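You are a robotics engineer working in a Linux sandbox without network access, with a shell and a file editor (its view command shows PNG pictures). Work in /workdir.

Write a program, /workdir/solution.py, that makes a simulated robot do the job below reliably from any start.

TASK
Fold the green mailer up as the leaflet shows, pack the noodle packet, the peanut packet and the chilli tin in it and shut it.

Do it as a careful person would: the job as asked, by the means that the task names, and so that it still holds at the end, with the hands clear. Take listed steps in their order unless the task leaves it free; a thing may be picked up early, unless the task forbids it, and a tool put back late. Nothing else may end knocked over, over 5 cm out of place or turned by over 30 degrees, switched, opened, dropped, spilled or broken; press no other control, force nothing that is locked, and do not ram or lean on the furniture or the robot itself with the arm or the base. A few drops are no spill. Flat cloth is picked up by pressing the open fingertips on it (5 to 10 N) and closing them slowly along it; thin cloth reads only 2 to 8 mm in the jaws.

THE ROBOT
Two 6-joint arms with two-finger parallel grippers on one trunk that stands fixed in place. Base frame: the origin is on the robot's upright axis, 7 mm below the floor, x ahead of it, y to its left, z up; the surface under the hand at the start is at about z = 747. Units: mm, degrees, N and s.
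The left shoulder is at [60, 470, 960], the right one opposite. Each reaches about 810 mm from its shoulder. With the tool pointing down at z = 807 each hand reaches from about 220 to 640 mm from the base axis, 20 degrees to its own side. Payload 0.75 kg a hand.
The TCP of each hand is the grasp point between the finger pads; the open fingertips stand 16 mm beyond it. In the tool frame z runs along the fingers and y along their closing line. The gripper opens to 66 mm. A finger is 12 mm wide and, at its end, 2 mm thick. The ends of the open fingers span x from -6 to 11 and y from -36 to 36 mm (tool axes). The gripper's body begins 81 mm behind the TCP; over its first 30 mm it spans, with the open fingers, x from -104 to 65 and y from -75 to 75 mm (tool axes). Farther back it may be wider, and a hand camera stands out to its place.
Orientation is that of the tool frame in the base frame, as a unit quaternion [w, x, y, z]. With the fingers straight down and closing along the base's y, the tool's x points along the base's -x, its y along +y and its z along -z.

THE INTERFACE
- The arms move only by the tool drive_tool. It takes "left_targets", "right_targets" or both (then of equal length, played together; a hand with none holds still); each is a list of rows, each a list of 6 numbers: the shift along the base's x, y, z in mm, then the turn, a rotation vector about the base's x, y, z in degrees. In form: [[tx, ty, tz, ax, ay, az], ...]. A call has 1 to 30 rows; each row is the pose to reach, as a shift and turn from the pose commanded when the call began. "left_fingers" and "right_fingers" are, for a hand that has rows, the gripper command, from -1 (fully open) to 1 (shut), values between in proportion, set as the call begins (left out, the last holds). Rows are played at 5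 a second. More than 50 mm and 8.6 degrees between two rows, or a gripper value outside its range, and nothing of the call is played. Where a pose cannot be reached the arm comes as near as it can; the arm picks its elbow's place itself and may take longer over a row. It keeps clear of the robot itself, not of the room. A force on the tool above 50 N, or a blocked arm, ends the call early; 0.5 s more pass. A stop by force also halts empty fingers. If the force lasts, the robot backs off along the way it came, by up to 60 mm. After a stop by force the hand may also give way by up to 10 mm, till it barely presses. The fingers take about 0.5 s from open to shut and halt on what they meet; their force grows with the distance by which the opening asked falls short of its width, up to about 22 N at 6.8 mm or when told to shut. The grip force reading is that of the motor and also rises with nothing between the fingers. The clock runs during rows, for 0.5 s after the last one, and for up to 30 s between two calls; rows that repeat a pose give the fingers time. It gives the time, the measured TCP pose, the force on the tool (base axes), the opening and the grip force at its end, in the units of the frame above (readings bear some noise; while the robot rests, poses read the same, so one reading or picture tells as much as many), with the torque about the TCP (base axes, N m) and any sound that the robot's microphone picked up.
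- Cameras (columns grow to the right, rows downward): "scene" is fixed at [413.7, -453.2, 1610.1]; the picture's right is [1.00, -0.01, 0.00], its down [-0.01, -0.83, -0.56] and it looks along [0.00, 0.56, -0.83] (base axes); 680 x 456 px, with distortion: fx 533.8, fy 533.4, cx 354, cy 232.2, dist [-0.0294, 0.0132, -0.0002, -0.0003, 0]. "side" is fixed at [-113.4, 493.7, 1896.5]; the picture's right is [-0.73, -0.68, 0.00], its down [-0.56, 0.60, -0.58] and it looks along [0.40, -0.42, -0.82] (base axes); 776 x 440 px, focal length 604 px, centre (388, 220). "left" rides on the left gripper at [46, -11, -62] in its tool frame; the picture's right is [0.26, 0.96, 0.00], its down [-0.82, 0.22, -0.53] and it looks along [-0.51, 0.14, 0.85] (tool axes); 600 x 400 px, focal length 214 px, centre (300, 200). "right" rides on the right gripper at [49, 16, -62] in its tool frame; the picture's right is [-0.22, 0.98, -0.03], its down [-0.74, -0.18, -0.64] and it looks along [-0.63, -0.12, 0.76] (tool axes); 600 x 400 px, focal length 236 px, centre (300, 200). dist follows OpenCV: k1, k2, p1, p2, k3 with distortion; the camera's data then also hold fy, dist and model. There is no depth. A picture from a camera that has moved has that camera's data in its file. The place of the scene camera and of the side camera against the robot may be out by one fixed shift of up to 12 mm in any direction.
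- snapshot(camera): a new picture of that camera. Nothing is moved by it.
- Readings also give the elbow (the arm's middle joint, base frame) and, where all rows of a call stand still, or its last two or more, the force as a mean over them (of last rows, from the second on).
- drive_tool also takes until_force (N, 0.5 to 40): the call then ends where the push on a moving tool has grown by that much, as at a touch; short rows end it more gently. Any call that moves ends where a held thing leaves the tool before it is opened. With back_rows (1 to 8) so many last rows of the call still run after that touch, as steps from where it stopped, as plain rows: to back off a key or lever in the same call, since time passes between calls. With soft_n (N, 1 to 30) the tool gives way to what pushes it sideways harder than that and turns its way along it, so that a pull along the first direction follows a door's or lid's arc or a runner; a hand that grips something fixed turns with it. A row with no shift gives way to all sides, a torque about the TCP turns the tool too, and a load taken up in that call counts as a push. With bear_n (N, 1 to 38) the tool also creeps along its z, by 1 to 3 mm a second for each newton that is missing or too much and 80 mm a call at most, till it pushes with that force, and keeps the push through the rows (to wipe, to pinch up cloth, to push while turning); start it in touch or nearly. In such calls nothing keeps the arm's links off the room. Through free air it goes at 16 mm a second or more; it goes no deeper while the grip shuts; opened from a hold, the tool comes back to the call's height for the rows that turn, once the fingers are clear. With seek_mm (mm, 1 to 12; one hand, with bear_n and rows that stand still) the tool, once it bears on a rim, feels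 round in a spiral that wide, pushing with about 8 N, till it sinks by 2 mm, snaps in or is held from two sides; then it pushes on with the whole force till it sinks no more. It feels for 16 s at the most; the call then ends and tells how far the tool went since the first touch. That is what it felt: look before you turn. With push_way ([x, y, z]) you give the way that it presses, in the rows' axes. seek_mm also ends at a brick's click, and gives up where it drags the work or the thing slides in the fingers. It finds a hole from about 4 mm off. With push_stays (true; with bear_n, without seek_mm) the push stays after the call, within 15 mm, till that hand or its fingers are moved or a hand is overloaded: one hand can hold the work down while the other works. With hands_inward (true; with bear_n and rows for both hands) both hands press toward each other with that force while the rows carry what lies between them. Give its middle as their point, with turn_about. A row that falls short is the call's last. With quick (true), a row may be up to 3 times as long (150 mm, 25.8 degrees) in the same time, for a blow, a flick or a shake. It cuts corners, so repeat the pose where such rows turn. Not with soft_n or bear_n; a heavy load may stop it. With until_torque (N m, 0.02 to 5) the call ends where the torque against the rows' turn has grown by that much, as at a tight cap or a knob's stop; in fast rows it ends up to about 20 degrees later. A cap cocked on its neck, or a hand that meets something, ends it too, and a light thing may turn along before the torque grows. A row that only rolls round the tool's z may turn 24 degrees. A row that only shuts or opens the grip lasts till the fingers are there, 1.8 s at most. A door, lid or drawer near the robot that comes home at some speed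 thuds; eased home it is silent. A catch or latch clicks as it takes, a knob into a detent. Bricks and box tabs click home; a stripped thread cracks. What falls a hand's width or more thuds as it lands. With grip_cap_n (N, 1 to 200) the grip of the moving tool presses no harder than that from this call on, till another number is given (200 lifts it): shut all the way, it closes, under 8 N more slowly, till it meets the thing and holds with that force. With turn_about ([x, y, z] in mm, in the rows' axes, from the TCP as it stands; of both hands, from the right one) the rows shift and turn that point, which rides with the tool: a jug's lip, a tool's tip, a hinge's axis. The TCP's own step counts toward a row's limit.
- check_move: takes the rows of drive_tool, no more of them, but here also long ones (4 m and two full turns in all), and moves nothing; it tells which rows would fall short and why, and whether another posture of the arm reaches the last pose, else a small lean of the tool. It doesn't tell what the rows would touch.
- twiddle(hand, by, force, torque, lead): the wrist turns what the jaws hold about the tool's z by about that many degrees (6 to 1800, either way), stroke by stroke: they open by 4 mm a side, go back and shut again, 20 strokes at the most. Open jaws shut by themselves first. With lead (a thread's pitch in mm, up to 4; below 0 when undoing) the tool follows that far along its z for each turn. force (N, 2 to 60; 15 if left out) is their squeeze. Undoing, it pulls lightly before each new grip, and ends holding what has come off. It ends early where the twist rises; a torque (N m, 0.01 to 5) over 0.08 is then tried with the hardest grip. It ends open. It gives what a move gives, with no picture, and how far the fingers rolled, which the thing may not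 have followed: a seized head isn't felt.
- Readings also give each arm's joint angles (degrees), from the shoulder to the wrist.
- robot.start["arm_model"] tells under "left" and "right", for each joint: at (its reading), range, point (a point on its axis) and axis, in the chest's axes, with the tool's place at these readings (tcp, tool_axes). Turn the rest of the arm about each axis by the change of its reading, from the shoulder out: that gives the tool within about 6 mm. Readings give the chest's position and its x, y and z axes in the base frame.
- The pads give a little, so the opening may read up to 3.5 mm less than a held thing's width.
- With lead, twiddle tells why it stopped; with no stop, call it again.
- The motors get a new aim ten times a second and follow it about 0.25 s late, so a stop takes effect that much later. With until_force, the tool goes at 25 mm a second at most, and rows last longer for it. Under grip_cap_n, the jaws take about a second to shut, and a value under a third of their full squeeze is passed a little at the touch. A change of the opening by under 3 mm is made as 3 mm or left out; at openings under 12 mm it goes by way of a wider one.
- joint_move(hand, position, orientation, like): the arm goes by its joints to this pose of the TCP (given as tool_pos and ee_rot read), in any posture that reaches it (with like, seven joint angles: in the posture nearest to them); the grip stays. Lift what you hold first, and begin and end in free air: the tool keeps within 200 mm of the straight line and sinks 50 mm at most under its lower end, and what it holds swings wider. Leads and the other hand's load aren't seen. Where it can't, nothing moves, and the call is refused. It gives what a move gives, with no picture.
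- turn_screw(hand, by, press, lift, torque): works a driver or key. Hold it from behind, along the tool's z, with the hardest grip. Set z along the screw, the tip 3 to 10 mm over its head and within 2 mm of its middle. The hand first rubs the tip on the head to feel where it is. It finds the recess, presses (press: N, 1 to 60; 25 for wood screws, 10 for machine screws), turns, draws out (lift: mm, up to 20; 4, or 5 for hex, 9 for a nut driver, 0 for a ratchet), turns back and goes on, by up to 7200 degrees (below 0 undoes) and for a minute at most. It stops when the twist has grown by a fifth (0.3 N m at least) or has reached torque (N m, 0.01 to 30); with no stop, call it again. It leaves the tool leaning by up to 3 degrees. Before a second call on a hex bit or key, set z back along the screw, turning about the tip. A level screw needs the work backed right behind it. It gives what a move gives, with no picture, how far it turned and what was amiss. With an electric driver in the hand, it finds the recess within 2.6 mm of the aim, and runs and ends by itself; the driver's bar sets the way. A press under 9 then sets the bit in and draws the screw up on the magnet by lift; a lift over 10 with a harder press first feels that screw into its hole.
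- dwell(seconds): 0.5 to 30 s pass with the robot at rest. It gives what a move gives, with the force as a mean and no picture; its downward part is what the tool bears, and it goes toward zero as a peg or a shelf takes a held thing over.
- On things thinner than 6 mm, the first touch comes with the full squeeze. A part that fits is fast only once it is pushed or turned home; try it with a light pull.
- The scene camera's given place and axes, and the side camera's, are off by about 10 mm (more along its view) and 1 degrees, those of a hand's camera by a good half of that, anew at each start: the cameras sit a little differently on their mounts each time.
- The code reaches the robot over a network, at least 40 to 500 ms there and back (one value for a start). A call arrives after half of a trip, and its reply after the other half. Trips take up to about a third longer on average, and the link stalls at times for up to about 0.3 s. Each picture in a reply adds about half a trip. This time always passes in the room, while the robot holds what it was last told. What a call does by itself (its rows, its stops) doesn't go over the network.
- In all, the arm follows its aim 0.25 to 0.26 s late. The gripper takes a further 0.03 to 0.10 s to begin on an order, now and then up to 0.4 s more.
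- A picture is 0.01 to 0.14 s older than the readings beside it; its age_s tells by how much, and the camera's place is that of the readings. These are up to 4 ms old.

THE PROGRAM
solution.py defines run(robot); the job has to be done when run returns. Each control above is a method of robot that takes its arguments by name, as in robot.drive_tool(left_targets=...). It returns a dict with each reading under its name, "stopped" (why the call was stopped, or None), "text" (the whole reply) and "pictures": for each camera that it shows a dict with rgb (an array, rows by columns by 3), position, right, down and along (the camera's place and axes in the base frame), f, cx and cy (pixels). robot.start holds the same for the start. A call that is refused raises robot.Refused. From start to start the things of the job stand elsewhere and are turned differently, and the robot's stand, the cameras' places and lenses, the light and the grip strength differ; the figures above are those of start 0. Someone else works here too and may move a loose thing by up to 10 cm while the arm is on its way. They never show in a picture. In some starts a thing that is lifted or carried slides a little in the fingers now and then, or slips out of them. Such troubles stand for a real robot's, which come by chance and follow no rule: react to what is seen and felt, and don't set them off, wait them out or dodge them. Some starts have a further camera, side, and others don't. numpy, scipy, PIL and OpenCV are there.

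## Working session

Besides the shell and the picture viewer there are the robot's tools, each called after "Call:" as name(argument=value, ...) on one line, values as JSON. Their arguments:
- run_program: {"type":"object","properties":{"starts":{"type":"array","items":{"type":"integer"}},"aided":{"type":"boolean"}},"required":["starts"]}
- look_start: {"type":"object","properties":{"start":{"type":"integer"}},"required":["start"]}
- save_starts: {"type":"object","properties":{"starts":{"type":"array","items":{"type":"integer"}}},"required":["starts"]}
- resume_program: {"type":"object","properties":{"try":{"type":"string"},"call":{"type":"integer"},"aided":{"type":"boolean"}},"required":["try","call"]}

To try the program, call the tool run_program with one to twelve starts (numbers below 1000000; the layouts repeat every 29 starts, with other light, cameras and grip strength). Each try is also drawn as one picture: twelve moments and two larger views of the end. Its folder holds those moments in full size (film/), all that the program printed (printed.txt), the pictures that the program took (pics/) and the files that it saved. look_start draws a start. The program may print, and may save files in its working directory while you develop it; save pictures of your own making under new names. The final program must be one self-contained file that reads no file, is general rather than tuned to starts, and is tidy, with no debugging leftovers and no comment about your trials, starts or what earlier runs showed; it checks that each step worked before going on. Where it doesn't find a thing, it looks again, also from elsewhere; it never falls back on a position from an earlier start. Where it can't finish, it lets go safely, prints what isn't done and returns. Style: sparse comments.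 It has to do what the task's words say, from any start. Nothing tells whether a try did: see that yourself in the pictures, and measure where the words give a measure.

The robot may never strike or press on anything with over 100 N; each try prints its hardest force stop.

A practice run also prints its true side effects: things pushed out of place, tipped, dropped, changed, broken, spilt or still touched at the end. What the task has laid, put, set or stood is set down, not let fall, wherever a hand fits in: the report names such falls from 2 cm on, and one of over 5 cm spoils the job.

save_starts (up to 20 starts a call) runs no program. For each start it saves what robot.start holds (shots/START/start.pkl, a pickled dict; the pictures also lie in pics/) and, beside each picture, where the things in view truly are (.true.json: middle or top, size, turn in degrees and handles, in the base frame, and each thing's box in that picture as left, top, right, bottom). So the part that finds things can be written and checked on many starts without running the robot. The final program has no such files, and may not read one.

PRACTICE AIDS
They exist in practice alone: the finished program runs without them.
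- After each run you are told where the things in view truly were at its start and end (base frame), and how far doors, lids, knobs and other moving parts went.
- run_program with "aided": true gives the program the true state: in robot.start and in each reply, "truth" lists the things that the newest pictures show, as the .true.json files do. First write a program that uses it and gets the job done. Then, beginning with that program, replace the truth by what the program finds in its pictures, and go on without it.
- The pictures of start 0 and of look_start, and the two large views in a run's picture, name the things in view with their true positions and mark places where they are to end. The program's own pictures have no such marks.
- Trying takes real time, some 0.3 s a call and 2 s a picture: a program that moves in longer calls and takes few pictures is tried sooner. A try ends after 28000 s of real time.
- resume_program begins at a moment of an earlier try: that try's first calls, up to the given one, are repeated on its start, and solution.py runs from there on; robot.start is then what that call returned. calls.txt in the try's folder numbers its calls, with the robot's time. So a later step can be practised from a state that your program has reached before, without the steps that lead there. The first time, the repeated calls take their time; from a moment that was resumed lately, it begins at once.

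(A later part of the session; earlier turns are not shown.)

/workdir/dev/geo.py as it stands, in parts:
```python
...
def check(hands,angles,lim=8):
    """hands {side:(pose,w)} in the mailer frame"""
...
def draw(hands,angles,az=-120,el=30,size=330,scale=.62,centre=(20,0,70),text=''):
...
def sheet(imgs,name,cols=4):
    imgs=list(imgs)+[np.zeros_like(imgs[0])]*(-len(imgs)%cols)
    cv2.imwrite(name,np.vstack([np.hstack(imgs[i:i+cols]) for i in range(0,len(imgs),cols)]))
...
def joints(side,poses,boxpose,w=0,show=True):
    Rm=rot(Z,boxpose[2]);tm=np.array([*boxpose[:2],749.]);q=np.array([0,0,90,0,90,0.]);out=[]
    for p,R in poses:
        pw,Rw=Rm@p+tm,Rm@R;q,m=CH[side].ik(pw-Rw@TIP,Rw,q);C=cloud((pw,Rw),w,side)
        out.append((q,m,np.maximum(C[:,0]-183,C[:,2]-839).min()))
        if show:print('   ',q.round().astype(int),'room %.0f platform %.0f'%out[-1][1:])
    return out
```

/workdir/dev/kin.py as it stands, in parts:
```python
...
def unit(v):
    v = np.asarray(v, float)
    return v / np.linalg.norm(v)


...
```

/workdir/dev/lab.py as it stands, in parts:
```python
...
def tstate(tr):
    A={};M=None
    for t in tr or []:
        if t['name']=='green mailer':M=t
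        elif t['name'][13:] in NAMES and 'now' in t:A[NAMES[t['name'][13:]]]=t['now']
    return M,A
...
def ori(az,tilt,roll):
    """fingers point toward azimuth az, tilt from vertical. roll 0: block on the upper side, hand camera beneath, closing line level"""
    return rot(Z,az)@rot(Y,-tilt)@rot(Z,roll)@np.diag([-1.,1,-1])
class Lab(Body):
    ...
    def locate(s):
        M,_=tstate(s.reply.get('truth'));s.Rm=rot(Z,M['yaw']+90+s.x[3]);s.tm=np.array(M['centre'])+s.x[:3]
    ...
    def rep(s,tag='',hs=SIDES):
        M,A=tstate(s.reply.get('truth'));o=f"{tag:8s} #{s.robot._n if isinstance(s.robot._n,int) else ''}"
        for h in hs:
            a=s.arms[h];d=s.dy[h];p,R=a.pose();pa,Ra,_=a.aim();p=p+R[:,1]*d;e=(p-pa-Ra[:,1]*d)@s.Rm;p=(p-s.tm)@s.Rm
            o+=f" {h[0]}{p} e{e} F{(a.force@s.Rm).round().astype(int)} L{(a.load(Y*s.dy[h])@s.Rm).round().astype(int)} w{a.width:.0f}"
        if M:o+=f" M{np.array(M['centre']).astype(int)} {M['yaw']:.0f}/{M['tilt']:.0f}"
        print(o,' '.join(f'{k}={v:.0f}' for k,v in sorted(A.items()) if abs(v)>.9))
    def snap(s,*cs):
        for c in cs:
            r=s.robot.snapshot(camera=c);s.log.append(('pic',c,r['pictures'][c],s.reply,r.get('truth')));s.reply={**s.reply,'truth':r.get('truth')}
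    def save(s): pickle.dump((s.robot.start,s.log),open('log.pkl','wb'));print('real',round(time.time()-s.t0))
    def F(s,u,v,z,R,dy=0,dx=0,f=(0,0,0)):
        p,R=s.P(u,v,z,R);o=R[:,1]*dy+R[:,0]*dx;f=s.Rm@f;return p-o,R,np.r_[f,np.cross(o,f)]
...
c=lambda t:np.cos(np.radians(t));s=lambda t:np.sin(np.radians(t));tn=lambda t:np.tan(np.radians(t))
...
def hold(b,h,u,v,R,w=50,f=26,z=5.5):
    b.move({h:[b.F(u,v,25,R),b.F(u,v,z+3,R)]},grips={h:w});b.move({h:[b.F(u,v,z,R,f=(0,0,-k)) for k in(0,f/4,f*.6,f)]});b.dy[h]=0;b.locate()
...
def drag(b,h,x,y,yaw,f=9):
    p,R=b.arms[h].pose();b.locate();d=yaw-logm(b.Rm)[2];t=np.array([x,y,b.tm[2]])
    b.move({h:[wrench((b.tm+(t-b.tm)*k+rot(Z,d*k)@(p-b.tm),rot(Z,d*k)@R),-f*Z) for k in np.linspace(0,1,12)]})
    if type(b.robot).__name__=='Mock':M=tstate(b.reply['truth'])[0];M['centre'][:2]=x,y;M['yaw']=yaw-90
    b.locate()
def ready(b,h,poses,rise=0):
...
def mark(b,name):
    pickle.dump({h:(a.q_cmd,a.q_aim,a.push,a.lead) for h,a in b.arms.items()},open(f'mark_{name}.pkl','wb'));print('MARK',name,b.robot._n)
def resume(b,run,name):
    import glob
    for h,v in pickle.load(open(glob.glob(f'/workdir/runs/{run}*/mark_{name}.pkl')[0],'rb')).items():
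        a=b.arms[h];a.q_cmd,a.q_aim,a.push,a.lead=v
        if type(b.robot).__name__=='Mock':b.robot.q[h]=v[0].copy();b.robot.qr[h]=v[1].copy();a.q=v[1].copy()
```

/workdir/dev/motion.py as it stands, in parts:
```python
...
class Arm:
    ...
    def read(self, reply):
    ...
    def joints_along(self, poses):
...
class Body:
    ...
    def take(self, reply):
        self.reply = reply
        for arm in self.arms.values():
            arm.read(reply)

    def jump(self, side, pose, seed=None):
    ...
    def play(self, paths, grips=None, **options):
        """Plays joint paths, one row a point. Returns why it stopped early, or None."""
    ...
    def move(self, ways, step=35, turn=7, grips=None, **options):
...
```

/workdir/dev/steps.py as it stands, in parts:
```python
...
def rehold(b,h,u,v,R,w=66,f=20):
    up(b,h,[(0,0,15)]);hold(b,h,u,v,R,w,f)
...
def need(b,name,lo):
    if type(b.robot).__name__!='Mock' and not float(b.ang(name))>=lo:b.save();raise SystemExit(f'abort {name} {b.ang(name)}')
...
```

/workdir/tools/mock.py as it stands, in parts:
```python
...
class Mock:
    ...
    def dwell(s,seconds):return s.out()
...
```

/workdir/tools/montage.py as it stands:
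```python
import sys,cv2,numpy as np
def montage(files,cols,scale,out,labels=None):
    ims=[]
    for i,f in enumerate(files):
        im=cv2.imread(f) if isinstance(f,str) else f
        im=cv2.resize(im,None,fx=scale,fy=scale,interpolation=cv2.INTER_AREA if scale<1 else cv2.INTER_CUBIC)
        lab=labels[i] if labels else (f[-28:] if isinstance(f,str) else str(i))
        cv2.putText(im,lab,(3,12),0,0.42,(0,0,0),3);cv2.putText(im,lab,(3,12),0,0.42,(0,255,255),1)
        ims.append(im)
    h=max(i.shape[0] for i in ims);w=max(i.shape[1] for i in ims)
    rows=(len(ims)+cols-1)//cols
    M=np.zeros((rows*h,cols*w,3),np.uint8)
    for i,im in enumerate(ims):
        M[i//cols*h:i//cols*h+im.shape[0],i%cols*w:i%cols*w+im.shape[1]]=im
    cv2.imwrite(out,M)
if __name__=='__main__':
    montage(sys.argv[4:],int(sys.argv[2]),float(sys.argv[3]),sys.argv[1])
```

View /workdir/view/a.png

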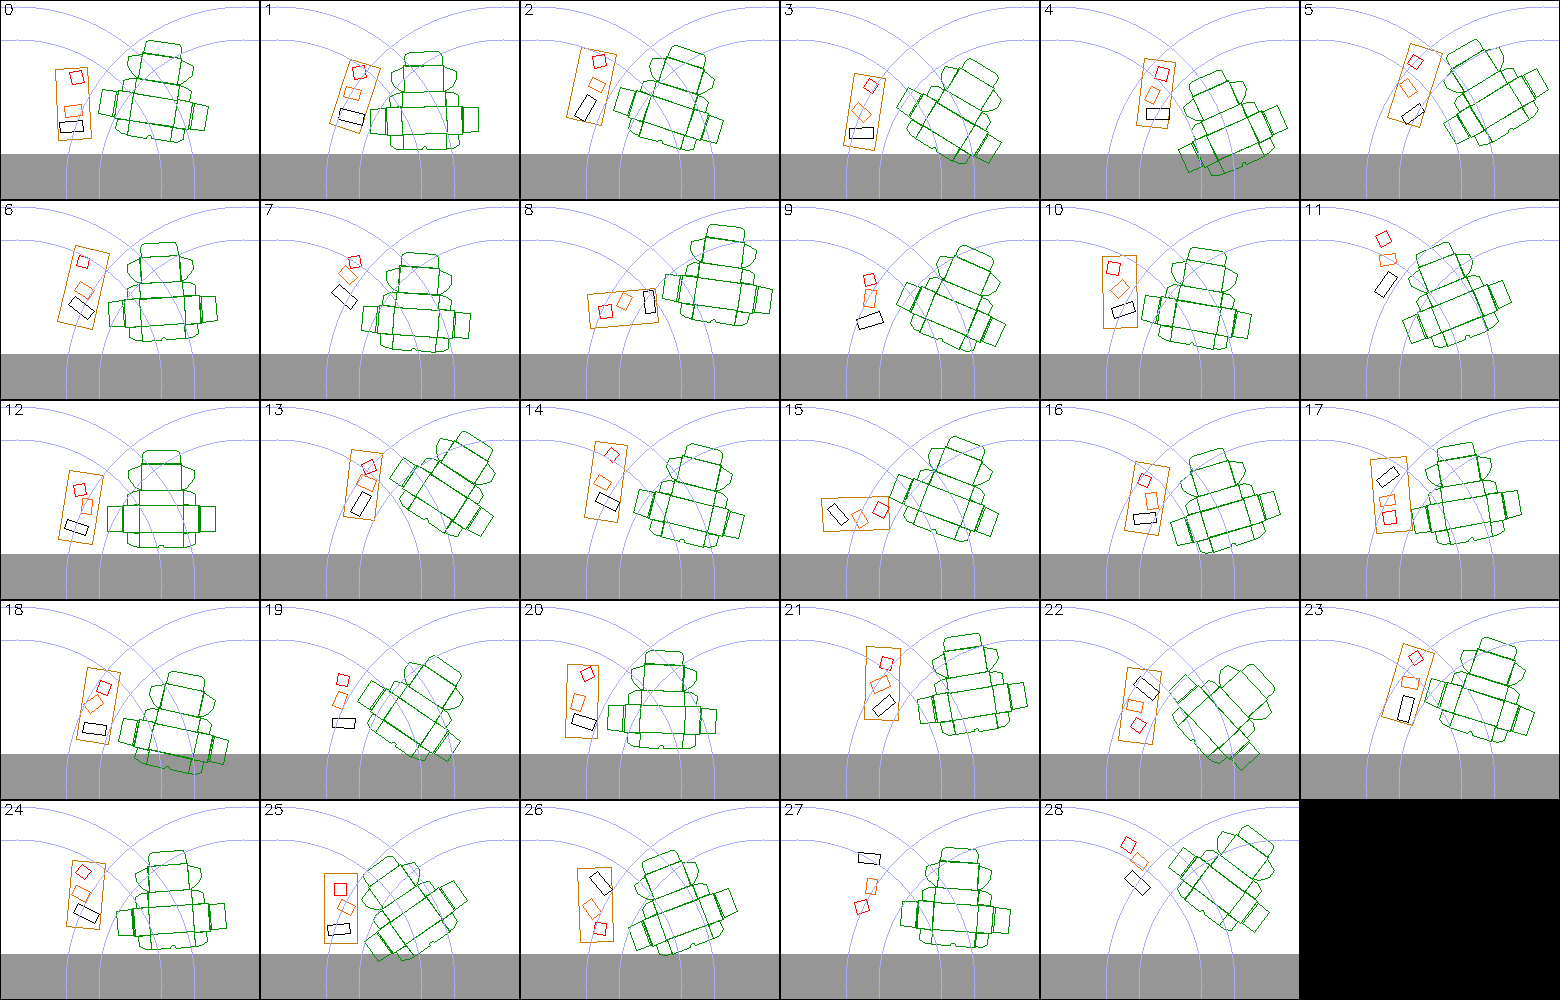

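```bash
cd /workdir && cat > dev/fold.py <<'EOF'
from steps import *
def heading(d):return np.degrees(np.arctan2(d[1],d[0]))
def prise(b,h,edge,inward,pivot,axis,angles,cap,tilt=10,roll=-90,turn=0,pull=0):
    a=b.arms[h];dy=33*np.sign(roll);b.dy[h]=dy;N=1.5*cap;edge,pivot=np.r_[edge,0.],np.r_[pivot,0.]
    radial=edge-pivot;radial=unit(radial-axis*(axis@radial))
    def L(t,N=0,D=0,out=4,z=0):
        Rt=rot(axis,t);p=pivot+Rt@(edge-out*inward-pivot+radial*pull*t/angles[-1])+z*Z
        return b.F(*p,rot(axis,t*turn)@ori(heading(inward),tilt,roll),dy,f=N*Rt@inward-D*Z)
    def go(S,**k):b.play({h:a.joints_along([L(*x) for x in S])},**k);b.rep('prise',[h])
    ready(b,h,[L(0,z=40),L(0),L(angles[-1])])
    b.move({h:[L(0,z=10),L(0,z=2.5),L(0,0,1),L(0,0,3)]},step=10,grips={h:66})
    go([(0,2,D) for D in (3,2,1,1,1,3,6,9,12,12)],grips={h:20},grip_cap_n=2)
    go([(0,N,D) for D in (12,10,8,6,4,3,2)]+[(t,N) for t in angles],grips={h:20},grip_cap_n=cap)
    return L
def bw(t,r=88,v=-100,gap=0,f=0):
    n=np.array([-s(t),0,c(t)]);p=np.array([56.5+r*c(t),v,r*s(t)])-(gap+np.interp(t,(30,90,150),(7,7,5)))*n
    return (*p,ori(np.interp(t,(25,80,150),(70,110,100)),62,-90))
EOF
cat > /tmp/g.py <<'EOF'
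import sys; sys.path.insert(0,'/workdir/dev')
from fold import *
import geo
ims=[]
H=ori(-70,43,0)
for t in (22,40,60,80,100,120,135,152):
    *p,R=bw(t);hands={'right':((np.array(p),R),0),'left':((np.array([-10,65 if t<=100 else 170,5.]),H),50)}
    print(t,geo.check(hands,{'back':t,'lid':6,'wingR':8}));geo.joints('right',[(np.array(p),R)],(400,-130,-22))
    ims.append(geo.draw(hands,{'back':t,'lid':6},az=-60,text=str(t)))
geo.sheet(ims,'/workdir/view/a.png')
geo.joints('left',[(np.array([-10,v,5.]),H) for v in(65,170)],(400,-130,-22))
geo.joints('right',[(np.array([248,-45,5.]),ori(90,10,-90)),(np.array([180,-45,150.]),ori(90,10,-90))],(400,-130,-22))
EOF
python3 /tmp/g.py
```

```text
22 r.f--bearR:7 r.f+-wingR:-7 r.f--wingR:-1 r.rail-table:4 l.f+-base:-0 l.f--base:-0 l.f+-outerL:6 l.cam-outerL:7 l.cam-topL:8 l.cam-fearL:7 l.f+-table:3 l.f--table:3
    [  9  37 127 134  50 -77] room 33 platform 137
40 r.f+-wingR:-10 r.f--wingR:-3 l.f+-base:-0 l.f--base:-0 l.f+-outerL:6 l.cam-outerL:7 l.cam-topL:8 l.cam-fearL:7 l.f+-table:3 l.f--table:3
    [  6  33 124 114  50 -67] room 37 platform 157
60 r.f+-wingR:-10 r.f--wingR:-1 l.f+-base:-0 l.f--base:-0 l.f+-outerL:6 l.cam-outerL:7 l.cam-topL:8 l.cam-fearL:7 l.f+-table:3 l.f--table:3
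    [  4  31 120  93  56 -57] room 39 platform 186
80 r.f+-wingR:4 r.f--wingR:4 l.f+-base:-0 l.f--base:-0 l.f+-outerL:6 l.cam-outerL:7 l.cam-topL:8 l.cam-fearL:7 l.f+-table:3 l.f--table:3
    [  4  31 115  78  64 -52] room 39 platform 188
100 r.f+-wingR:5 r.f--wingR:5 l.f+-base:-0 l.f--base:-0 l.block-lid:1 l.block-tuck:1 l.f+-outerL:6 l.cam-outerL:7 l.cam-topL:8 l.cam-fearL:7 l.rail-wingL:0 l.f+-table:3 l.f--table:3
    [  7  27 124  85  60 -57] room 43 platform 155
120 r.f+-wingR:4 r.f--wingR:4 l.f--outerL:4 l.f--topL:-0 l.f+-innerL:-0 l.f--innerL:-0 l.f+-table:3 l.f--table:3
    [ 10  26 131  94  58 -64] room 44 platform 123
135 r.f+-wingR:4 r.f--wingR:3 l.f--outerL:4 l.f--topL:-0 l.f+-innerL:-0 l.f--innerL:-0 l.f+-table:3 l.f--table:3
    [ 12  26 136 102  57 -70] room 42 platform 101
152 r.f+-wingR:4 r.f--wingR:4 l.f--outerL:4 l.f--topL:-0 l.f+-innerL:-0 l.f--innerL:-0 l.f+-table:3 l.f--table:3
    [ 15  30 139 111  57 -78] room 39 platform 83
    [ 47  56  68  54  36 -84] room 14 platform 159
    [  36   50   81   61   40 -101] room 20 platform 198
    [17 58 52  9 64 36] room 12 platform 363
    [22 36 66  8 72 42] room 34 platform 300
```

```bash
cd /workdir && python3 - <<'EOF'
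s=open('dev/fold.py').read()
s=s.replace("ori(np.interp(t,(25,80,150),(70,110,100)),62,-90)","ori(np.interp(t,(25,60,150),(85,110,100)),np.interp(t,(22,45,120,160),(60,75,70,55)),-90)").replace("(7,7,5)","(10,4,4)")
s=s.replace("L(angles[-1])])\n","L(angles[-1])]);b.snap(h)\n")
open('dev/fold.py','w').write(s)
EOF
cat > solution.py <<'EOF'
import sys; sys.path.insert(0,'/workdir/dev')
from fold import *
def run(robot):
    b=Lab(robot);F=b.F;R=['right']
    H=ori(-70,43,0)
    b.jump('left',F(15,20,50,H));hold(b,'left',15,20,H,66,9);drag(b,'left',400,-130,-24)
    rehold(b,'left',-5,62,H,50)
    L=prise(b,'right',(248,-77.4),V,(56.5,0),-V,[0,.25,.5,1,1.5,2.5,4,6,9,12,16,20,24,28,32,36,40,44,48,52,52,52,52,52],3,turn=.3,pull=2)
    b.snap('scene');b.snap('right')
    b.move({'right':[L(52),L(52,out=14)]},grips={'right':66},grip_cap_n=200);b.rep('let');b.locate();mark(b,'back1')
    up(b,'right',[(0,-60,60)])
    t0=float(b.ang('back'));t0=24 if not t0>5 else t0
    ready(b,'right',[F(*bw(t0,v=-190,gap=-30)),F(*bw(t0)),F(*bw(90)),F(*bw(150))],rise=120)
    b.move({'right':[F(*bw(t0,v=-160,gap=3))]},grips={'right':0});b.snap('right');b.rep('pre',R);need(b,'back',15)
    b.move({'right':[F(*bw(t0,gap=3))]},step=12);b.rep('in',R)
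    for t,w in((60,0),(60,2),(85,0),(85,1),(85,3),(85,9)):
        b.move({'right':[F(*bw(k)) for k in np.linspace(t*.4,t,6)]+[F(*bw(t))]*(5*w)});x=b.ang('back','lid','wingR')
        b.move({'right':[F(*bw(k)) for k in np.linspace(t,t*.4,5)[1:]]});print(t,w,x,b.ang('back','lid','wingR'),end=' | ')
    print();b.rep('85');mark(b,'back2');rehold(b,'left',0,175,H,50)
    for t,w in((120,0),(120,3),(150,0),(150,3)):
        b.move({'right':[F(*bw(k)) for k in np.linspace(t*.4,t,8)]+[F(*bw(t))]*(5*w)});b.rep('top',R)
        b.move({'right':[F(*bw(k)) for k in np.linspace(t,t*.45,7)[1:]]});print(t,w,b.ang('back','lid','wingR'))
    b.take(robot.dwell(seconds=10));b.rep('rest');mark(b,'back3')
    b.save()
EOF
./mk
```

```text
ok 47
```

Call:
run_program(starts=[0], aided=true)

```text
start 0: the program crashed; ended at 32 s after 21 calls; force stops 0; side effects: kit box is still touched; picture: runs/036_start0/film.png
truly, at the start (base frame, mm): green mailer middle [368.0, -96.0, 749.0], turned -99.0 degrees; noodle packet middle [299.0, 245.0, 764.0], turned 94.0 degrees; green mailer inside top [372.0, -96.0, 750.0], turned -99.0 degrees; peanut packet middle [365.0, 238.0, 764.0], turned 97.0 degrees; chilli tin middle [504.0, 223.0, 764.0], turned 102.0 degrees; small goods board middle [394.0, 239.0, 751.0], turned -87.0 degrees; green mailer front wall middle [282.0, -81.0, 749.0], turned to 0.0 degrees (shut 90.0, open 0.0); green mailer left front ear middle [302.0, 32.0, 749.0], turned to -0.0 degrees (shut 90.0, open 0.0); green mailer left inner wall middle [400.0, 96.0, 749.0], turned to 0.0 degrees (shut 90.0, open 0.0); green mailer left outer wall middle [389.0, 28.0, 749.0], turned to -0.0 degrees (shut 90.0, open 0.0); green mailer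 left wall top middle [394.0, 62.0, 749.0], turned to 0.0 degrees (shut 90.0, open 0.0); green mailer right front ear middle [264.0, -195.0, 749.0], turned to -0.0 degrees (shut 90.0, open 0.0); green mailer right outer wall middle [348.0, -219.0, 749.0], turned to -0.0 degrees (shut 90.0, open 0.0); green mailer back wall middle [455.0, -110.0, 749.0], turned to -0.0 degrees (shut 90.0, open 0.0); green mailer left back ear middle [472.0, 3.0, 749.0], turned to 0.0 degrees (shut 90.0, open 0.0); green mailer right wall top middle [342.0, -253.0, 749.0], turned to 0.0 degrees (shut 90.0, open 0.0)
truly, at the end (base frame, mm): green mailer middle [404.0, -128.0, 749.0], turned -108.0 degrees; noodle packet middle [299.0, 245.0, 764.0], turned 94.0 degrees; green mailer inside top [407.0, -130.0, 750.0], turned -108.0 degrees; peanut packet middle [365.0, 238.0, 764.0], turned 97.0 degrees; chilli tin middle [504.0, 223.0, 764.0], turned 102.0 degrees; green mailer left outer wall middle [443.0, -10.0, 749.0], turned to 0.0 degrees (shut 90.0, open 0.0); green mailer right lid wing middle [537.0, -283.0, 749.0], turned to 0.1 degrees (shut 90.0, open 0.0); green mailer right back ear middle [450.0, -265.0, 749.0], turned to 0.0 degrees (shut 90.0, open 0.0); green mailer left wall top middle [453.0, 24.0, 749.0], turned to 0.0 degrees (shut 90.0, open 0.0); green mailer left front ear middle [357.0, 8.0, 749.0], turned to 0.0 degrees (shut 90.0, open 0.0); green mailer left back ear middle [522.0, -46.0, 749.0], turned to 0.0 degrees (shut 90.0, open 0.0); green mailer front wall middle [320.0, -101.0, 749.0], turned to 0.0 degrees (shut 90.0, open 0.0); green mailer back wall middle [487.0, -156.0, 749.0], turned to 0.1 degrees (shut 90.0, open 0.0); green mailer left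 inner wall middle [464.0, 56.0, 749.0], turned to 0.0 degrees (shut 90.0, open 0.0); green mailer right wall top middle [354.0, -280.0, 749.0], turned to -0.0 degrees (shut 90.0, open 0.0); green mailer right inner wall middle [343.0, -313.0, 749.0], turned to -0.0 degrees (shut 90.0, open 0.0)
truly, parts that move: green mailer front wall turns from 90 (shut) to 0 (open) degrees: 0 at the start, 0 to 0 on the way, 0 at the end; green mailer left front ear turns from 90 (shut) to 0 (open) degrees: -0 at the start, -0 to -0 on the way, 0 at the end; green mailer left inner wall turns from 90 (shut) to 0 (open) degrees: 0 at the start, 0 to 0 on the way, 0 at the end; green mailer left outer wall turns from 90 (shut) to 0 (open) degrees: -0 at the start, -0 to -0 on the way, 0 at the end; green mailer left wall top turns from 90 (shut) to 0 (open) degrees: 0 at the start, 0 to 0 on the way, 0 at the end; green mailer right front ear turns from 90 (shut) to 0 (open) degrees: -0 at the start, -0 to -0 on the way, 0 at the end; green mailer right outer wall turns from 90 (shut) to 0 (open) degrees: -0 at the start, -0 to 0.2 on the way, 0 at the end; green mailer back wall turns from 90 (shut) to 0 (open) degrees: -0 at the start, -0 to 0.1 on the way, 0.1 at the end
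prise    #12 r[245.4 -84.3  -4.1] e[-2.6 -2.9 -4.1] F[-3 -6 19] L[  3   5 -11] w44 M[ 399 -127  749] -111/0 
prise    #14 r[167.2 -69.5 154.1] e[-8.5 11.9  1.6] F[ 8  8 -1] L[0 0 0] w20 M[ 404 -128  749] -108/0 
let      #17 l[-3.  64.6  5.9] e[1.7 3.5 0.5] F[-7  5 29] L[  1  -2 -25] w50 r[176.4 -91.8 151.5] e[ 0.8 -0.4 -1. ] F[ 8  8 -1] L[ 3  3 -1] w66 M[ 404 -128  749] -108/0 
MARK back1 17
pre      #22 r[ 141.2 -175.2   -4.1] e[0.4 0.6 0.8] F[-3 -1  4] L[-3 -2 -1] w0 M[ 404 -128  749] -108/0 
real 57
abort back 0
```

```bash
cd /workdir && cut -c1-110 runs/036_start0/calls.txt | head -16; ls runs/036_start0/pics | grep png; python3 tools/montage.py view/a.png 2 1 runs/036_start0/pics/0{08,09,10}_right.png 2>/dev/null || true
```

```text
1 2.2 s joint_move
2 3.1 s drive_tool
3 4.5 s drive_tool
4 7.5 s drive_tool
5 8.4 s drive_tool
6 9.7 s drive_tool
7 11.2 s drive_tool
8 12.8 s joint_move
9 12.9 s snapshot
10 14.7 s drive_tool
11 17.2 s drive_tool
12 23.8 s drive_tool
13 24.6 s drive_tool
14 24.6 s snapshot
15 24.7 s snapshot
16 25.8 s drive_tool
000_left.png
000_right.png
000_scene.png
000_side.png
011_right.png
017_scene.png
018_right.png
025_right.png
```

```bash
cd /workdir && python3 tools/montage.py view/a.png 2 1 runs/036_start0/pics/0{11,18}_right.png
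```

```text
(no output)
```

View /workdir/view/a.png

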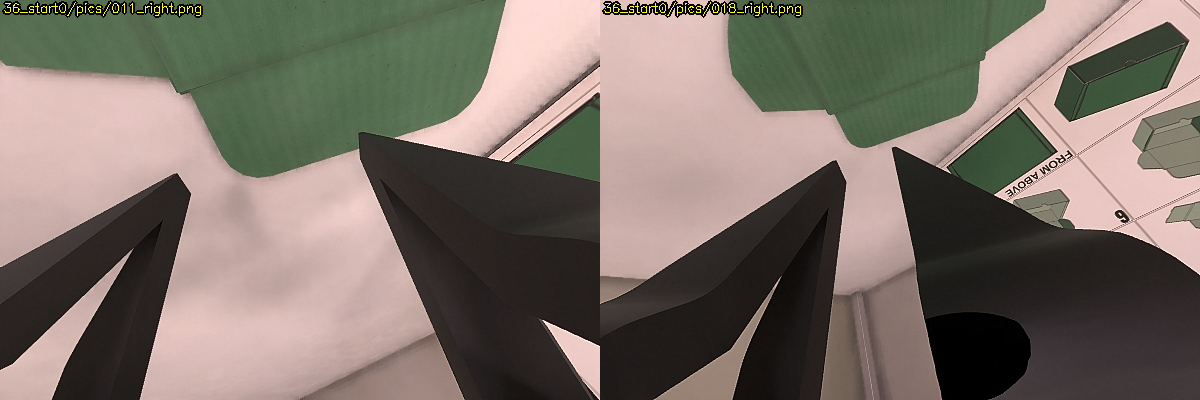

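```bash
cd /workdir && python3 - <<'EOF'
s=open('dev/fold.py').read()
s=s.replace("""    def go(S,**k):b.play({h:a.joints_along([L(*x) for x in S])},**k);b.rep('prise',[h])
""","""    o=b.arms[OTHER[h]];p0,R0,w0=o.aim()
    def B(t,N=0,*_):
        f=-.55*N*(b.Rm@inward);return p0,R0,w0+np.r_[f,0,0,np.cross(L(t)[0]-p0,f)[2]]
    def go(S,**k):b.play({h:a.joints_along([L(*x) for x in S]),o.side:o.joints_along([B(*x) for x in S])},**k);b.rep('prise',[h])
""")
s=s.replace("""    go([(0,N,D) for D in (12,10,8,6,4,3,2)]+[(t,N) for t in angles],grips={h:20},grip_cap_n=cap)
    return L""","""    go([(0,N,D) for D in (12,10,8,6,4,3,2)],grips={h:20},grip_cap_n=cap)
    go([(t,N) for t in angles])
    return go""")
s+='''
def tap(b,h,u,v):
    R=ori(90,0,-90);b.move({h:[b.F(u,v,40,R),b.F(u,v,3,R),b.F(u,v,1.6,R,f=(0,0,-6)),b.F(u,v,40,R)]},grips={h:66});b.rep('tap',[h])
def wing_pinch(b,angles,cap):
    h='right';a=b.arms[h];b.dy[h]=0;piv=np.array([56.5,0,0])
    def L(t,D=0,z=0):
        Rt=rot(-V,t);return b.F(*(piv+Rt@(np.array([184,-134.5,z])-piv)),Rt@ori(-8,0,90),f=-D*Z)
    def go(S,**k):b.play({h:a.joints_along([L(*x) for x in S])},**k);b.rep('pinch',[h])
    ready(b,h,[L(0,z=40),L(0),L(angles[-1])])
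    b.move({h:[L(0,z=10),L(0,z=2.5),L(0,1),L(0,4)]},step=10,grips={h:66})
    go([(0,D) for D in (4,4,4,4,4,4,6,8,8,8)],grips={h:20},grip_cap_n=cap);b.snap(h)
    go([(0,D) for D in (6,4,2)]+[(t,) for t in angles]);b.snap(h)
    return go
'''
open('dev/fold.py','w').write(s)
EOF
cat > solution.py <<'EOF'
import sys; sys.path.insert(0,'/workdir/dev')
from fold import *
def run(robot):
    b=Lab(robot);F=b.F;R=['right']
    H=ori(-70,43,0)
    b.jump('left',F(15,20,50,H));hold(b,'left',15,20,H,66,9);drag(b,'left',390,-130,-24)
    rehold(b,'left',-5,62,H,66);mark(b,'held');b.rep('held')
    A=[0,.25,.5,1,1.5,2.5,4,6,9]
    for cap in(2,3):
        go=prise(b,'right',(248,-77.4),V,(56.5,0),-V,A,cap,turn=.3)
        go([(9,),(9,0,0,14)],grips={'right':66},grip_cap_n=200);b.locate();tap(b,'right',248,-40)
    for cap in(6,3):
        go=wing_pinch(b,A,cap);go([(9,),(9,)],grips={'right':66},grip_cap_n=200);b.locate();tap(b,'right',186,-95)
    b.save()
EOF
./mk
```

```text
ok 39
```

Call:
run_program(starts=[0], aided=true)

```text
start 0: the program crashed; ended at 24 s after 14 calls; force stops 0; side effects: kit box is still touched; picture: runs/037_start0/film.png
truly, at the start (base frame, mm): green mailer middle [368.0, -96.0, 749.0], turned -99.0 degrees; noodle packet middle [299.0, 245.0, 764.0], turned 94.0 degrees; green mailer inside top [372.0, -96.0, 750.0], turned -99.0 degrees; peanut packet middle [365.0, 238.0, 764.0], turned 97.0 degrees; chilli tin middle [504.0, 223.0, 764.0], turned 102.0 degrees; small goods board middle [394.0, 239.0, 751.0], turned -87.0 degrees; green mailer front wall middle [282.0, -81.0, 749.0], turned to 0.0 degrees (shut 90.0, open 0.0); green mailer left front ear middle [302.0, 32.0, 749.0], turned to -0.0 degrees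 (shut 90.0, open 0.0); green mailer left inner wall middle [400.0, 96.0, 749.0], turned to 0.0 degrees (shut 90.0, open 0.0); green mailer left outer wall middle [389.0, 28.0, 749.0], turned to -0.0 degrees (shut 90.0, open 0.0); green mailer left wall top middle [394.0, 62.0, 749.0], turned to 0.0 degrees (shut 90.0, open 0.0); green mailer right front ear middle [264.0, -195.0, 749.0], turned to -0.0 degrees (shut 90.0, open 0.0); green mailer right outer wall middle [348.0, -219.0, 749.0], turned to -0.0 degrees (shut 90.0, open 0.0); green mailer back wall middle [455.0, -110.0, 749.0], turned to -0.0 degrees (shut 90.0, open 0.0); green mailer left back ear middle [472.0, 3.0, 749.0], turned to 0.0 degrees (shut 90.0, open 0.0); green mailer right wall top middle [342.0, -253.0, 749.0], turned to 0.0 degrees (shut 90.0, open 0.0)
truly, at the end (base frame, mm): green mailer middle [393.0, -125.0, 749.0], turned -107.0 degrees; noodle packet middle [299.0, 245.0, 764.0], turned 94.0 degrees; green mailer inside top [397.0, -126.0, 750.0], turned -107.0 degrees; peanut packet middle [365.0, 238.0, 764.0], turned 97.0 degrees; chilli tin middle [504.0, 223.0, 764.0], turned 102.0 degrees; green mailer left outer wall middle [429.0, -6.0, 749.0], turned to 0.0 degrees (shut 90.0, open 0.0); green mailer right lid wing middle [530.0, -276.0, 749.0], turned to 0.0 degrees (shut 90.0, open 0.0); green mailer left wall top middle [439.0, 28.0, 749.0], turned to -0.0 degrees (shut 90.0, open 0.0); green mailer left front ear middle [343.0, 10.0, 749.0], turned to 0.0 degrees (shut 90.0, open 0.0); green mailer tuck flap middle [639.0, -199.0, 749.0], turned to 0.0 degrees (shut 90.0, open 0.0); green mailer left back ear middle [509.0, -40.0, 749.0], turned to 0.0 degrees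 (shut 90.0, open 0.0); green mailer front wall middle [309.0, -100.0, 749.0], turned to 0.0 degrees (shut 90.0, open 0.0); green mailer back wall middle [478.0, -151.0, 749.0], turned to -0.0 degrees (shut 90.0, open 0.0); green mailer lid middle [560.0, -175.0, 749.0], turned to 0.2 degrees (shut 90.0, open 0.0); green mailer left inner wall middle [449.0, 61.0, 749.0], turned to -0.0 degrees (shut 90.0, open 0.0); green mailer right back ear middle [443.0, -260.0, 749.0], turned to 0.0 degrees (shut 90.0, open 0.0)
truly, parts that move: green mailer front wall turns from 90 (shut) to 0 (open) degrees: 0 at the start, 0 to 0 on the way, 0 at the end; green mailer left front ear turns from 90 (shut) to 0 (open) degrees: -0 at the start, -0 to -0 on the way, 0 at the end; green mailer left inner wall turns from 90 (shut) to 0 (open) degrees: 0 at the start, 0 to 0 on the way, -0 at the end; green mailer left outer wall turns from 90 (shut) to 0 (open) degrees: -0 at the start, -0 to -0 on the way, 0 at the end; green mailer left wall top turns from 90 (shut) to 0 (open) degrees: 0 at the start, 0 to 0 on the way, -0 at the end; green mailer right front ear turns from 90 (shut) to 0 (open) degrees: -0 at the start, -0 to -0 on the way, 0 at the end; green mailer right outer wall turns from 90 (shut) to 0 (open) degrees: -0 at the start, -0 to 0.2 on the way, 0.2 at the end; green mailer back wall turns from 90 (shut) to 0 (open) degrees: -0 at the start, -0 to 1.3 on the way, -0 at the end
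MARK held 8
held     #8 l[-2.2 63.5  6.1] e[1.6 2.  0.6] F[-4  4 29] L[ -1   0 -22] w66 r[-126.7   28.1  311.5] e[-1.   0.9 -0.3] F[1 8 4] L[ 0 -3  0] w66 M[ 389 -126  749] -112/0 
prise    #12 r[247.3 -86.   -4.8] e[-0.7 -4.6 -4.8] F[ 1 -3 18] L[-1  3 -8] w34 M[ 390 -126  749] -110/0 
prise    #13 r[250.2 -78.8   0.6] e[2.2 2.7 0.6] F[ 7  3 -3] L[-1  2 -2] w21 M[ 392 -125  749] -108/0 back=1
prise    #14 r[239.4 -73.   29.4] e[-6.3  8.4 -0.6] F[11  9 -4] L[-2 -2  3] w20 M[ 392 -125  749] -107/0 
prise    #15 r[245.8 -92.3  27.2] e[ 0.2 -0.9 -2.7] F[10 10 -3] L[-1 -1  1] w66 M[ 393 -125  749] -107/0 
Traceback (most recent call last):
  File "solution.py", line 11, in run
    go([(9,),(9,0,0,14)],grips={'right':66},grip_cap_n=200);b.locate();tap(b,'right',248,-40)
                                                                       ~~~^^^^^^^^^^^^^^^^^^^
  File "/workdir/dev/fold.py", line 24, in tap
    R=ori(90,0,-90);b.move({h:[b.F(u,v,40,R),b.F(u,v,3,R),b.F(u,v,1.6,R,f=(0,0,-6)),b.F(u,v,40,R)]},grips={h:66});b.rep('tap',[h])
                    ~~~~~~^^^^^^^^^^^^^^^^^^^^^^^^^^^^^^^^^^^^^^^^^^^^^^^^^^^^^^^^^^^^^^^^^^^^^^^^^^^^^^^^^^^^^^^
  File "/workdir/dev/motion.py", line 168, in move
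    paths[s] = self.arms[s].joints_along(poses)
               ~~~~~~~~~~~~~~~~~~~~~~~~~^^^^^^^
  File "/workdir/dev/motion.py", line 86, in joints_along
    raise Stuck(f"the {self.side} hand does not reach {np.round(p)}")
motion.Stuck: the right hand does not reach [ 619. -241.  789.]
```

```bash
cd /workdir && cat > solution.py <<'EOF'
import sys; sys.path.insert(0,'/workdir/dev')
from fold import *
def run(robot):
    b=Lab(robot);F=b.F;R=['right'];resume(b,'037','held')
    if type(robot).__name__=='Mock':M=tstate(b.reply['truth'])[0];M['centre'][:2]=389,-126;M['yaw']=-112;b.locate()
    A=[0,.25,.5,1,1.5,2.5,4,6,9]
    for cap in(6,3):
        go=wing_pinch(b,A,cap);go([(9,),(9,)],grips={'right':66},grip_cap_n=200);b.locate();tap(b,'right',186,-95)
    b.save()
EOF
./mk
```

```text
ok 16
```

Call:
resume_program(try="037_start0", call=7, aided=true)

```text
start 0: the program ran to its end; ended at 51 s after 16 calls; force stops 0; side effects: kit box is still touched; picture: runs/038_start0/film.png
truly, at the start (base frame, mm): green mailer middle [368.0, -96.0, 749.0], turned -99.0 degrees; noodle packet middle [299.0, 245.0, 764.0], turned 94.0 degrees; green mailer inside top [372.0, -96.0, 750.0], turned -99.0 degrees; peanut packet middle [365.0, 238.0, 764.0], turned 97.0 degrees; chilli tin middle [504.0, 223.0, 764.0], turned 102.0 degrees; small goods board middle [394.0, 239.0, 751.0], turned -87.0 degrees; green mailer front wall middle [282.0, -81.0, 749.0], turned to 0.0 degrees (shut 90.0, open 0.0); green mailer left front ear middle [302.0, 32.0, 749.0], turned to -0.0 degrees (shut 90.0, open 0.0); green mailer left inner wall middle [400.0, 96.0, 749.0], turned to 0.0 degrees (shut 90.0, open 0.0); green mailer left outer wall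 middle [389.0, 28.0, 749.0], turned to -0.0 degrees (shut 90.0, open 0.0); green mailer left wall top middle [394.0, 62.0, 749.0], turned to 0.0 degrees (shut 90.0, open 0.0); green mailer right front ear middle [264.0, -195.0, 749.0], turned to -0.0 degrees (shut 90.0, open 0.0); green mailer right outer wall middle [348.0, -219.0, 749.0], turned to -0.0 degrees (shut 90.0, open 0.0); green mailer back wall middle [455.0, -110.0, 749.0], turned to -0.0 degrees (shut 90.0, open 0.0); green mailer left back ear middle [472.0, 3.0, 749.0], turned to 0.0 degrees (shut 90.0, open 0.0); green mailer right wall top middle [342.0, -253.0, 749.0], turned to 0.0 degrees (shut 90.0, open 0.0)
truly, at the end (base frame, mm): green mailer middle [391.0, -127.0, 749.0], turned -110.0 degrees; noodle packet middle [299.0, 245.0, 764.0], turned 94.0 degrees; green mailer inside top [395.0, -128.0, 750.0], turned -110.0 degrees; peanut packet middle [365.0, 238.0, 764.0], turned 97.0 degrees; chilli tin middle [504.0, 223.0, 764.0], turned 102.0 degrees; green mailer left outer wall middle [435.0, -10.0, 749.0], turned to 0.0 degrees (shut 90.0, open 0.0); green mailer right lid wing middle [518.0, -287.0, 749.0], turned to 0.4 degrees (shut 90.0, open 0.0); green mailer left wall top middle [447.0, 23.0, 749.0], turned to -0.0 degrees (shut 90.0, open 0.0); green mailer left front ear middle [350.0, 11.0, 749.0], turned to 0.0 degrees (shut 90.0, open 0.0); green mailer left back ear middle [512.0, -49.0, 749.0], turned to 0.0 degrees (shut 90.0, open 0.0); green mailer lid middle [554.0, -188.0, 749.0], turned to -0.0 degrees (shut 90.0, open 0.0); green mailer front wall middle [309.0, -96.0, 749.0], turned to 0.0 degrees (shut 90.0, open 0.0); green mailer back wall middle [474.0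, -158.0, 749.0], turned to 0.0 degrees (shut 90.0, open 0.0); green mailer right back ear middle [432.0, -265.0, 749.0], turned to 0.0 degrees (shut 90.0, open 0.0); green mailer left inner wall middle [459.0, 55.0, 749.0], turned to -0.0 degrees (shut 90.0, open 0.0); green mailer tuck flap middle [632.0, -217.0, 749.0], turned to 0.0 degrees (shut 90.0, open 0.0)
truly, parts that move: green mailer front wall turns from 90 (shut) to 0 (open) degrees: 0 at the start, 0 to 0 on the way, 0 at the end; green mailer left front ear turns from 90 (shut) to 0 (open) degrees: -0 at the start, -0 to -0 on the way, 0 at the end; green mailer left inner wall turns from 90 (shut) to 0 (open) degrees: 0 at the start, 0 to 0 on the way, -0 at the end; green mailer left outer wall turns from 90 (shut) to 0 (open) degrees: -0 at the start, -0 to -0 on the way, 0 at the end; green mailer left wall top turns from 90 (shut) to 0 (open) degrees: 0 at the start, 0 to 0 on the way, -0 at the end; green mailer right front ear turns from 90 (shut) to 0 (open) degrees: -0 at the start, -0 to -0 on the way, 0 at the end; green mailer right outer wall turns from 90 (shut) to 0 (open) degrees: -0 at the start, -0 to 0.2 on the way, 0.2 at the end; green mailer back wall turns from 90 (shut) to 0 (open) degrees: -0 at the start, -0 to -0 on the way, 0 at the end
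pinch    #4 r[ 182.1 -135.6   -2.3] e[-1.8 -1.2 -2.3] F[ 3  1 15] L[-1 -1 -5] w55 M[ 389 -126  749] -112/0 
pinch    #6 r[ 182.1 -134.3   19.3] e[-0.2  0.2 -0.6] F[ 6  7 -5] L[-4 -3  5] w24 M[ 390 -126  749] -111/0 wingR=1
pinch    #8 r[ 182.1 -134.1   20.2] e[-0.3  0.4  0.2] F[-6 -5  3] L[0 0 0] w66 M[ 390 -126  749] -111/0 wingR=1
tap      #9 r[185.6 -96.1  39.4] e[-0.4 -1.1 -0.6] F[ 0  0 -4] L[-1 -1  1] w66 M[ 390 -126  749] -111/0 
pinch    #12 r[ 182.4 -135.7   -2.4] e[-1.5 -1.2 -2.4] F[ 2  0 14] L[-1 -1 -5] w62 M[ 390 -126  749] -111/0 
pinch    #14 r[ 182.4 -134.2   19. ] e[ 0.   0.3 -0.9] F[ 6  5 -5] L[-3 -3  4] w33 M[ 391 -127  749] -110/0 
pinch    #16 r[ 182.5 -134.1   20.3] e[0.2 0.4 0.4] F[ 2  2 -4] L[ 0  0 -1] w66 M[ 391 -127  749] -110/0 
tap      #17 r[186.6 -96.6  39.7] e[ 0.5 -1.6 -0.3] F[ 0  0 -3] L[-1  0  1] w66 M[ 391 -127  749] -110/0 
real 80
```

```bash
cd /workdir && python3 tools/montage.py view/a.png 2 1 $(ls runs/038_start0/pics/*_right.png | tail -4)
```

```text
(no output)
```

View /workdir/view/a.png

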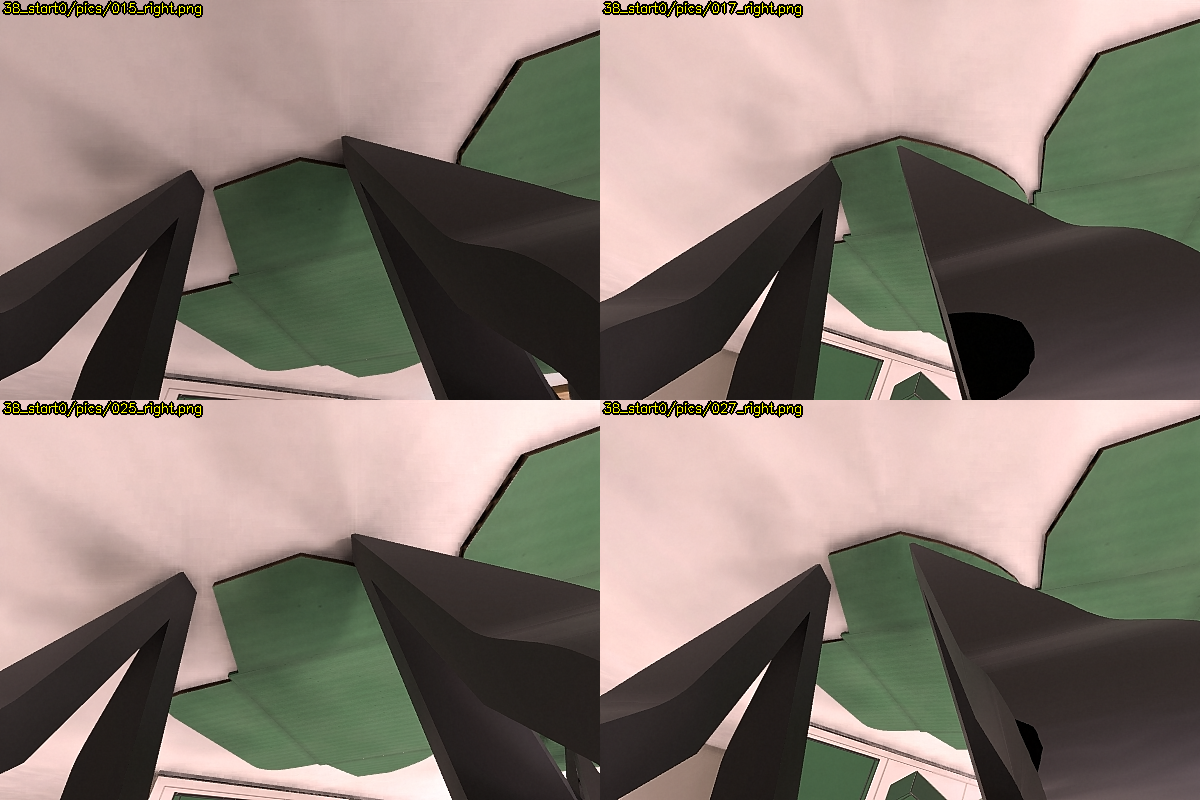

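```bash
cd /workdir && python3 - <<'EOF'
s=open('dev/fold.py').read()
s=s.replace("""go([(0,D) for D in (4,4,4,4,4,4,6,8,8,8)],grips={h:20},grip_cap_n=cap);b.snap(h)
    go([(0,D) for D in (6,4,2)]+[(t,) for t in angles]);b.snap(h)""","""go([(0,D) for D in (3,2,2,2,2,2,2,2,2,4,8,12,14,14)],grips={h:20},grip_cap_n=4)
    go([(0,D) for D in (14,12,10,8,6,4,4,4,4)],grips={h:20},grip_cap_n=cap);b.snap(h)
    go([(0,D) for D in (3,2,1)]+[(t,) for t in angles]);b.snap(h)""")
open('dev/fold.py','w').write(s)
EOF
sed -i 's/for cap in(6,3)/for cap in(12,7)/' solution.py; ./mk
```

```text
ok 18
```

Call:
resume_program(try="037_start0", call=7, aided=true)

```text
start 0: the program ran to its end; ended at 48 s after 18 calls; force stops 0; side effects: kit box is still touched; picture: runs/039_start0/film.png
truly, at the start (base frame, mm): green mailer middle [368.0, -96.0, 749.0], turned -99.0 degrees; noodle packet middle [299.0, 245.0, 764.0], turned 94.0 degrees; green mailer inside top [372.0, -96.0, 750.0], turned -99.0 degrees; peanut packet middle [365.0, 238.0, 764.0], turned 97.0 degrees; chilli tin middle [504.0, 223.0, 764.0], turned 102.0 degrees; small goods board middle [394.0, 239.0, 751.0], turned -87.0 degrees; green mailer front wall middle [282.0, -81.0, 749.0], turned to 0.0 degrees (shut 90.0, open 0.0); green mailer left front ear middle [302.0, 32.0, 749.0], turned to -0.0 degrees (shut 90.0, open 0.0); green mailer left inner wall middle [400.0, 96.0, 749.0], turned to 0.0 degrees (shut 90.0, open 0.0); green mailer left outer wall middle [389.0, 28.0, 749.0], turned to -0.0 degrees (shut 90.0, open 0.0); green mailer left wall top middle [394.0, 62.0, 749.0], turned to 0.0 degrees (shut 90.0, open 0.0); green mailer right front ear middle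 [264.0, -195.0, 749.0], turned to -0.0 degrees (shut 90.0, open 0.0); green mailer right outer wall middle [348.0, -219.0, 749.0], turned to -0.0 degrees (shut 90.0, open 0.0); green mailer back wall middle [455.0, -110.0, 749.0], turned to -0.0 degrees (shut 90.0, open 0.0); green mailer left back ear middle [472.0, 3.0, 749.0], turned to 0.0 degrees (shut 90.0, open 0.0); green mailer right wall top middle [342.0, -253.0, 749.0], turned to 0.0 degrees (shut 90.0, open 0.0)
truly, at the end (base frame, mm): green mailer middle [395.0, -129.0, 749.0], turned -108.0 degrees; noodle packet middle [299.0, 245.0, 764.0], turned 94.0 degrees; green mailer inside top [399.0, -130.0, 750.0], turned -108.0 degrees; peanut packet middle [365.0, 238.0, 764.0], turned 97.0 degrees; chilli tin middle [504.0, 223.0, 764.0], turned 102.0 degrees; green mailer left outer wall middle [433.0, -10.0, 749.0], turned to 0.0 degrees (shut 90.0, open 0.0); green mailer right lid wing middle [529.0, -283.0, 749.0], turned to 0.2 degrees (shut 90.0, open 0.0); green mailer left wall top middle [444.0, 23.0, 749.0], turned to -0.0 degrees (shut 90.0, open 0.0); green mailer left front ear middle [348.0, 7.0, 749.0], turned to 0.0 degrees (shut 90.0, open 0.0); green mailer left back ear middle [513.0, -46.0, 749.0], turned to 0.0 degrees (shut 90.0, open 0.0); green mailer lid middle [561.0, -182.0, 749.0], turned to -0.0 degrees (shut 90.0, open 0.0); green mailer front wall middle [312.0, -102.0, 749.0], turned to 0.0 degrees (shut 90.0, open 0.0); green mailer right back ear middle [442.0, -265.0, 749.0], turned to 0.0 degrees (shut 90.0, open 0.0); green mailer back wall middle [479.0, -156.0, 749.0], turned to 0.0 degrees (shut 90.0, open 0.0); green mailer left inner wall middle [455.0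, 56.0, 749.0], turned to -0.0 degrees (shut 90.0, open 0.0); green mailer tuck flap middle [640.0, -208.0, 749.0], turned to 0.0 degrees (shut 90.0, open 0.0)
truly, parts that move: green mailer front wall turns from 90 (shut) to 0 (open) degrees: 0 at the start, 0 to 0 on the way, 0 at the end; green mailer left front ear turns from 90 (shut) to 0 (open) degrees: -0 at the start, -0 to -0 on the way, 0 at the end; green mailer left inner wall turns from 90 (shut) to 0 (open) degrees: 0 at the start, 0 to 0 on the way, -0 at the end; green mailer left outer wall turns from 90 (shut) to 0 (open) degrees: -0 at the start, -0 to -0 on the way, 0 at the end; green mailer left wall top turns from 90 (shut) to 0 (open) degrees: 0 at the start, 0 to 0 on the way, -0 at the end; green mailer right front ear turns from 90 (shut) to 0 (open) degrees: -0 at the start, -0 to -0 on the way, 0 at the end; green mailer right outer wall turns from 90 (shut) to 0 (open) degrees: -0 at the start, -0 to 0.2 on the way, 0.2 at the end; green mailer back wall turns from 90 (shut) to 0 (open) degrees: -0 at the start, -0 to -0 on the way, 0 at the end
pinch    #4 r[ 181.9 -135.    -2.5] e[-2.  -0.5 -2.5] F[ 3  2 22] L[ -1  -1 -11] w48 M[ 389 -126  749] -111/0 
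pinch    #5 r[ 181.6 -133.5   -1.9] e[-2.3  1.  -1.9] F[ 3  4 -3] L[-1 -2 -2] w20 M[ 392 -127  749] -110/0 
pinch    #7 r[ 182.3 -134.4   19.4] e[-0.1  0.  -0.6] F[ 7  6 -3] L[-2 -2  4] w20 M[ 392 -127  749] -110/0 
pinch    #9 r[ 182.4 -134.8   19.7] e[ 0.  -0.3 -0.2] F[ 0 -1 -4] L[-1 -1  1] w66 M[ 392 -127  749] -110/0 
tap      #10 r[185.9 -95.8  38.7] e[-0.1 -0.8 -1.3] F[ 1  1 -4] L[-2 -1  3] w66 M[ 392 -127  749] -110/0 
pinch    #13 r[ 182.5 -136.    -2.4] e[-1.4 -1.6 -2.4] F[ 2  2 23] L[ -1  -1 -11] w35 M[ 394 -128  749] -109/0 
pinch    #14 r[ 183.6 -135.9   -1.9] e[-0.4 -1.5 -1.9] F[-3 -3 -2] L[-1 -1 -2] w21 M[ 395 -129  749] -108/0 
pinch    #16 r[ 182.9 -134.6   18.8] e[ 0.6 -0.2 -1.1] F[ 8  6 -5] L[1 0 1] w21 M[ 395 -129  749] -108/0 wingR=1
pinch    #18 r[ 182.  -134.2   19.3] e[-0.4  0.2 -0.6] F[ 8  6 -4] L[ 0 -1  1] w66 M[ 395 -129  749] -108/0 wingR=1
tap      #19 r[185.8 -95.1  38.8] e[-0.2 -0.1 -1.2] F[ 0  0 -4] L[ 2  1 -2] w66 M[ 395 -129  749] -108/0 
real 80
```

```bash
cd /workdir && python3 tools/montage.py view/a.png 2 1 $(ls runs/039_start0/pics/*_right.png | tail -4 | sed -n '1p;3p')
```

```text
(no output)
```

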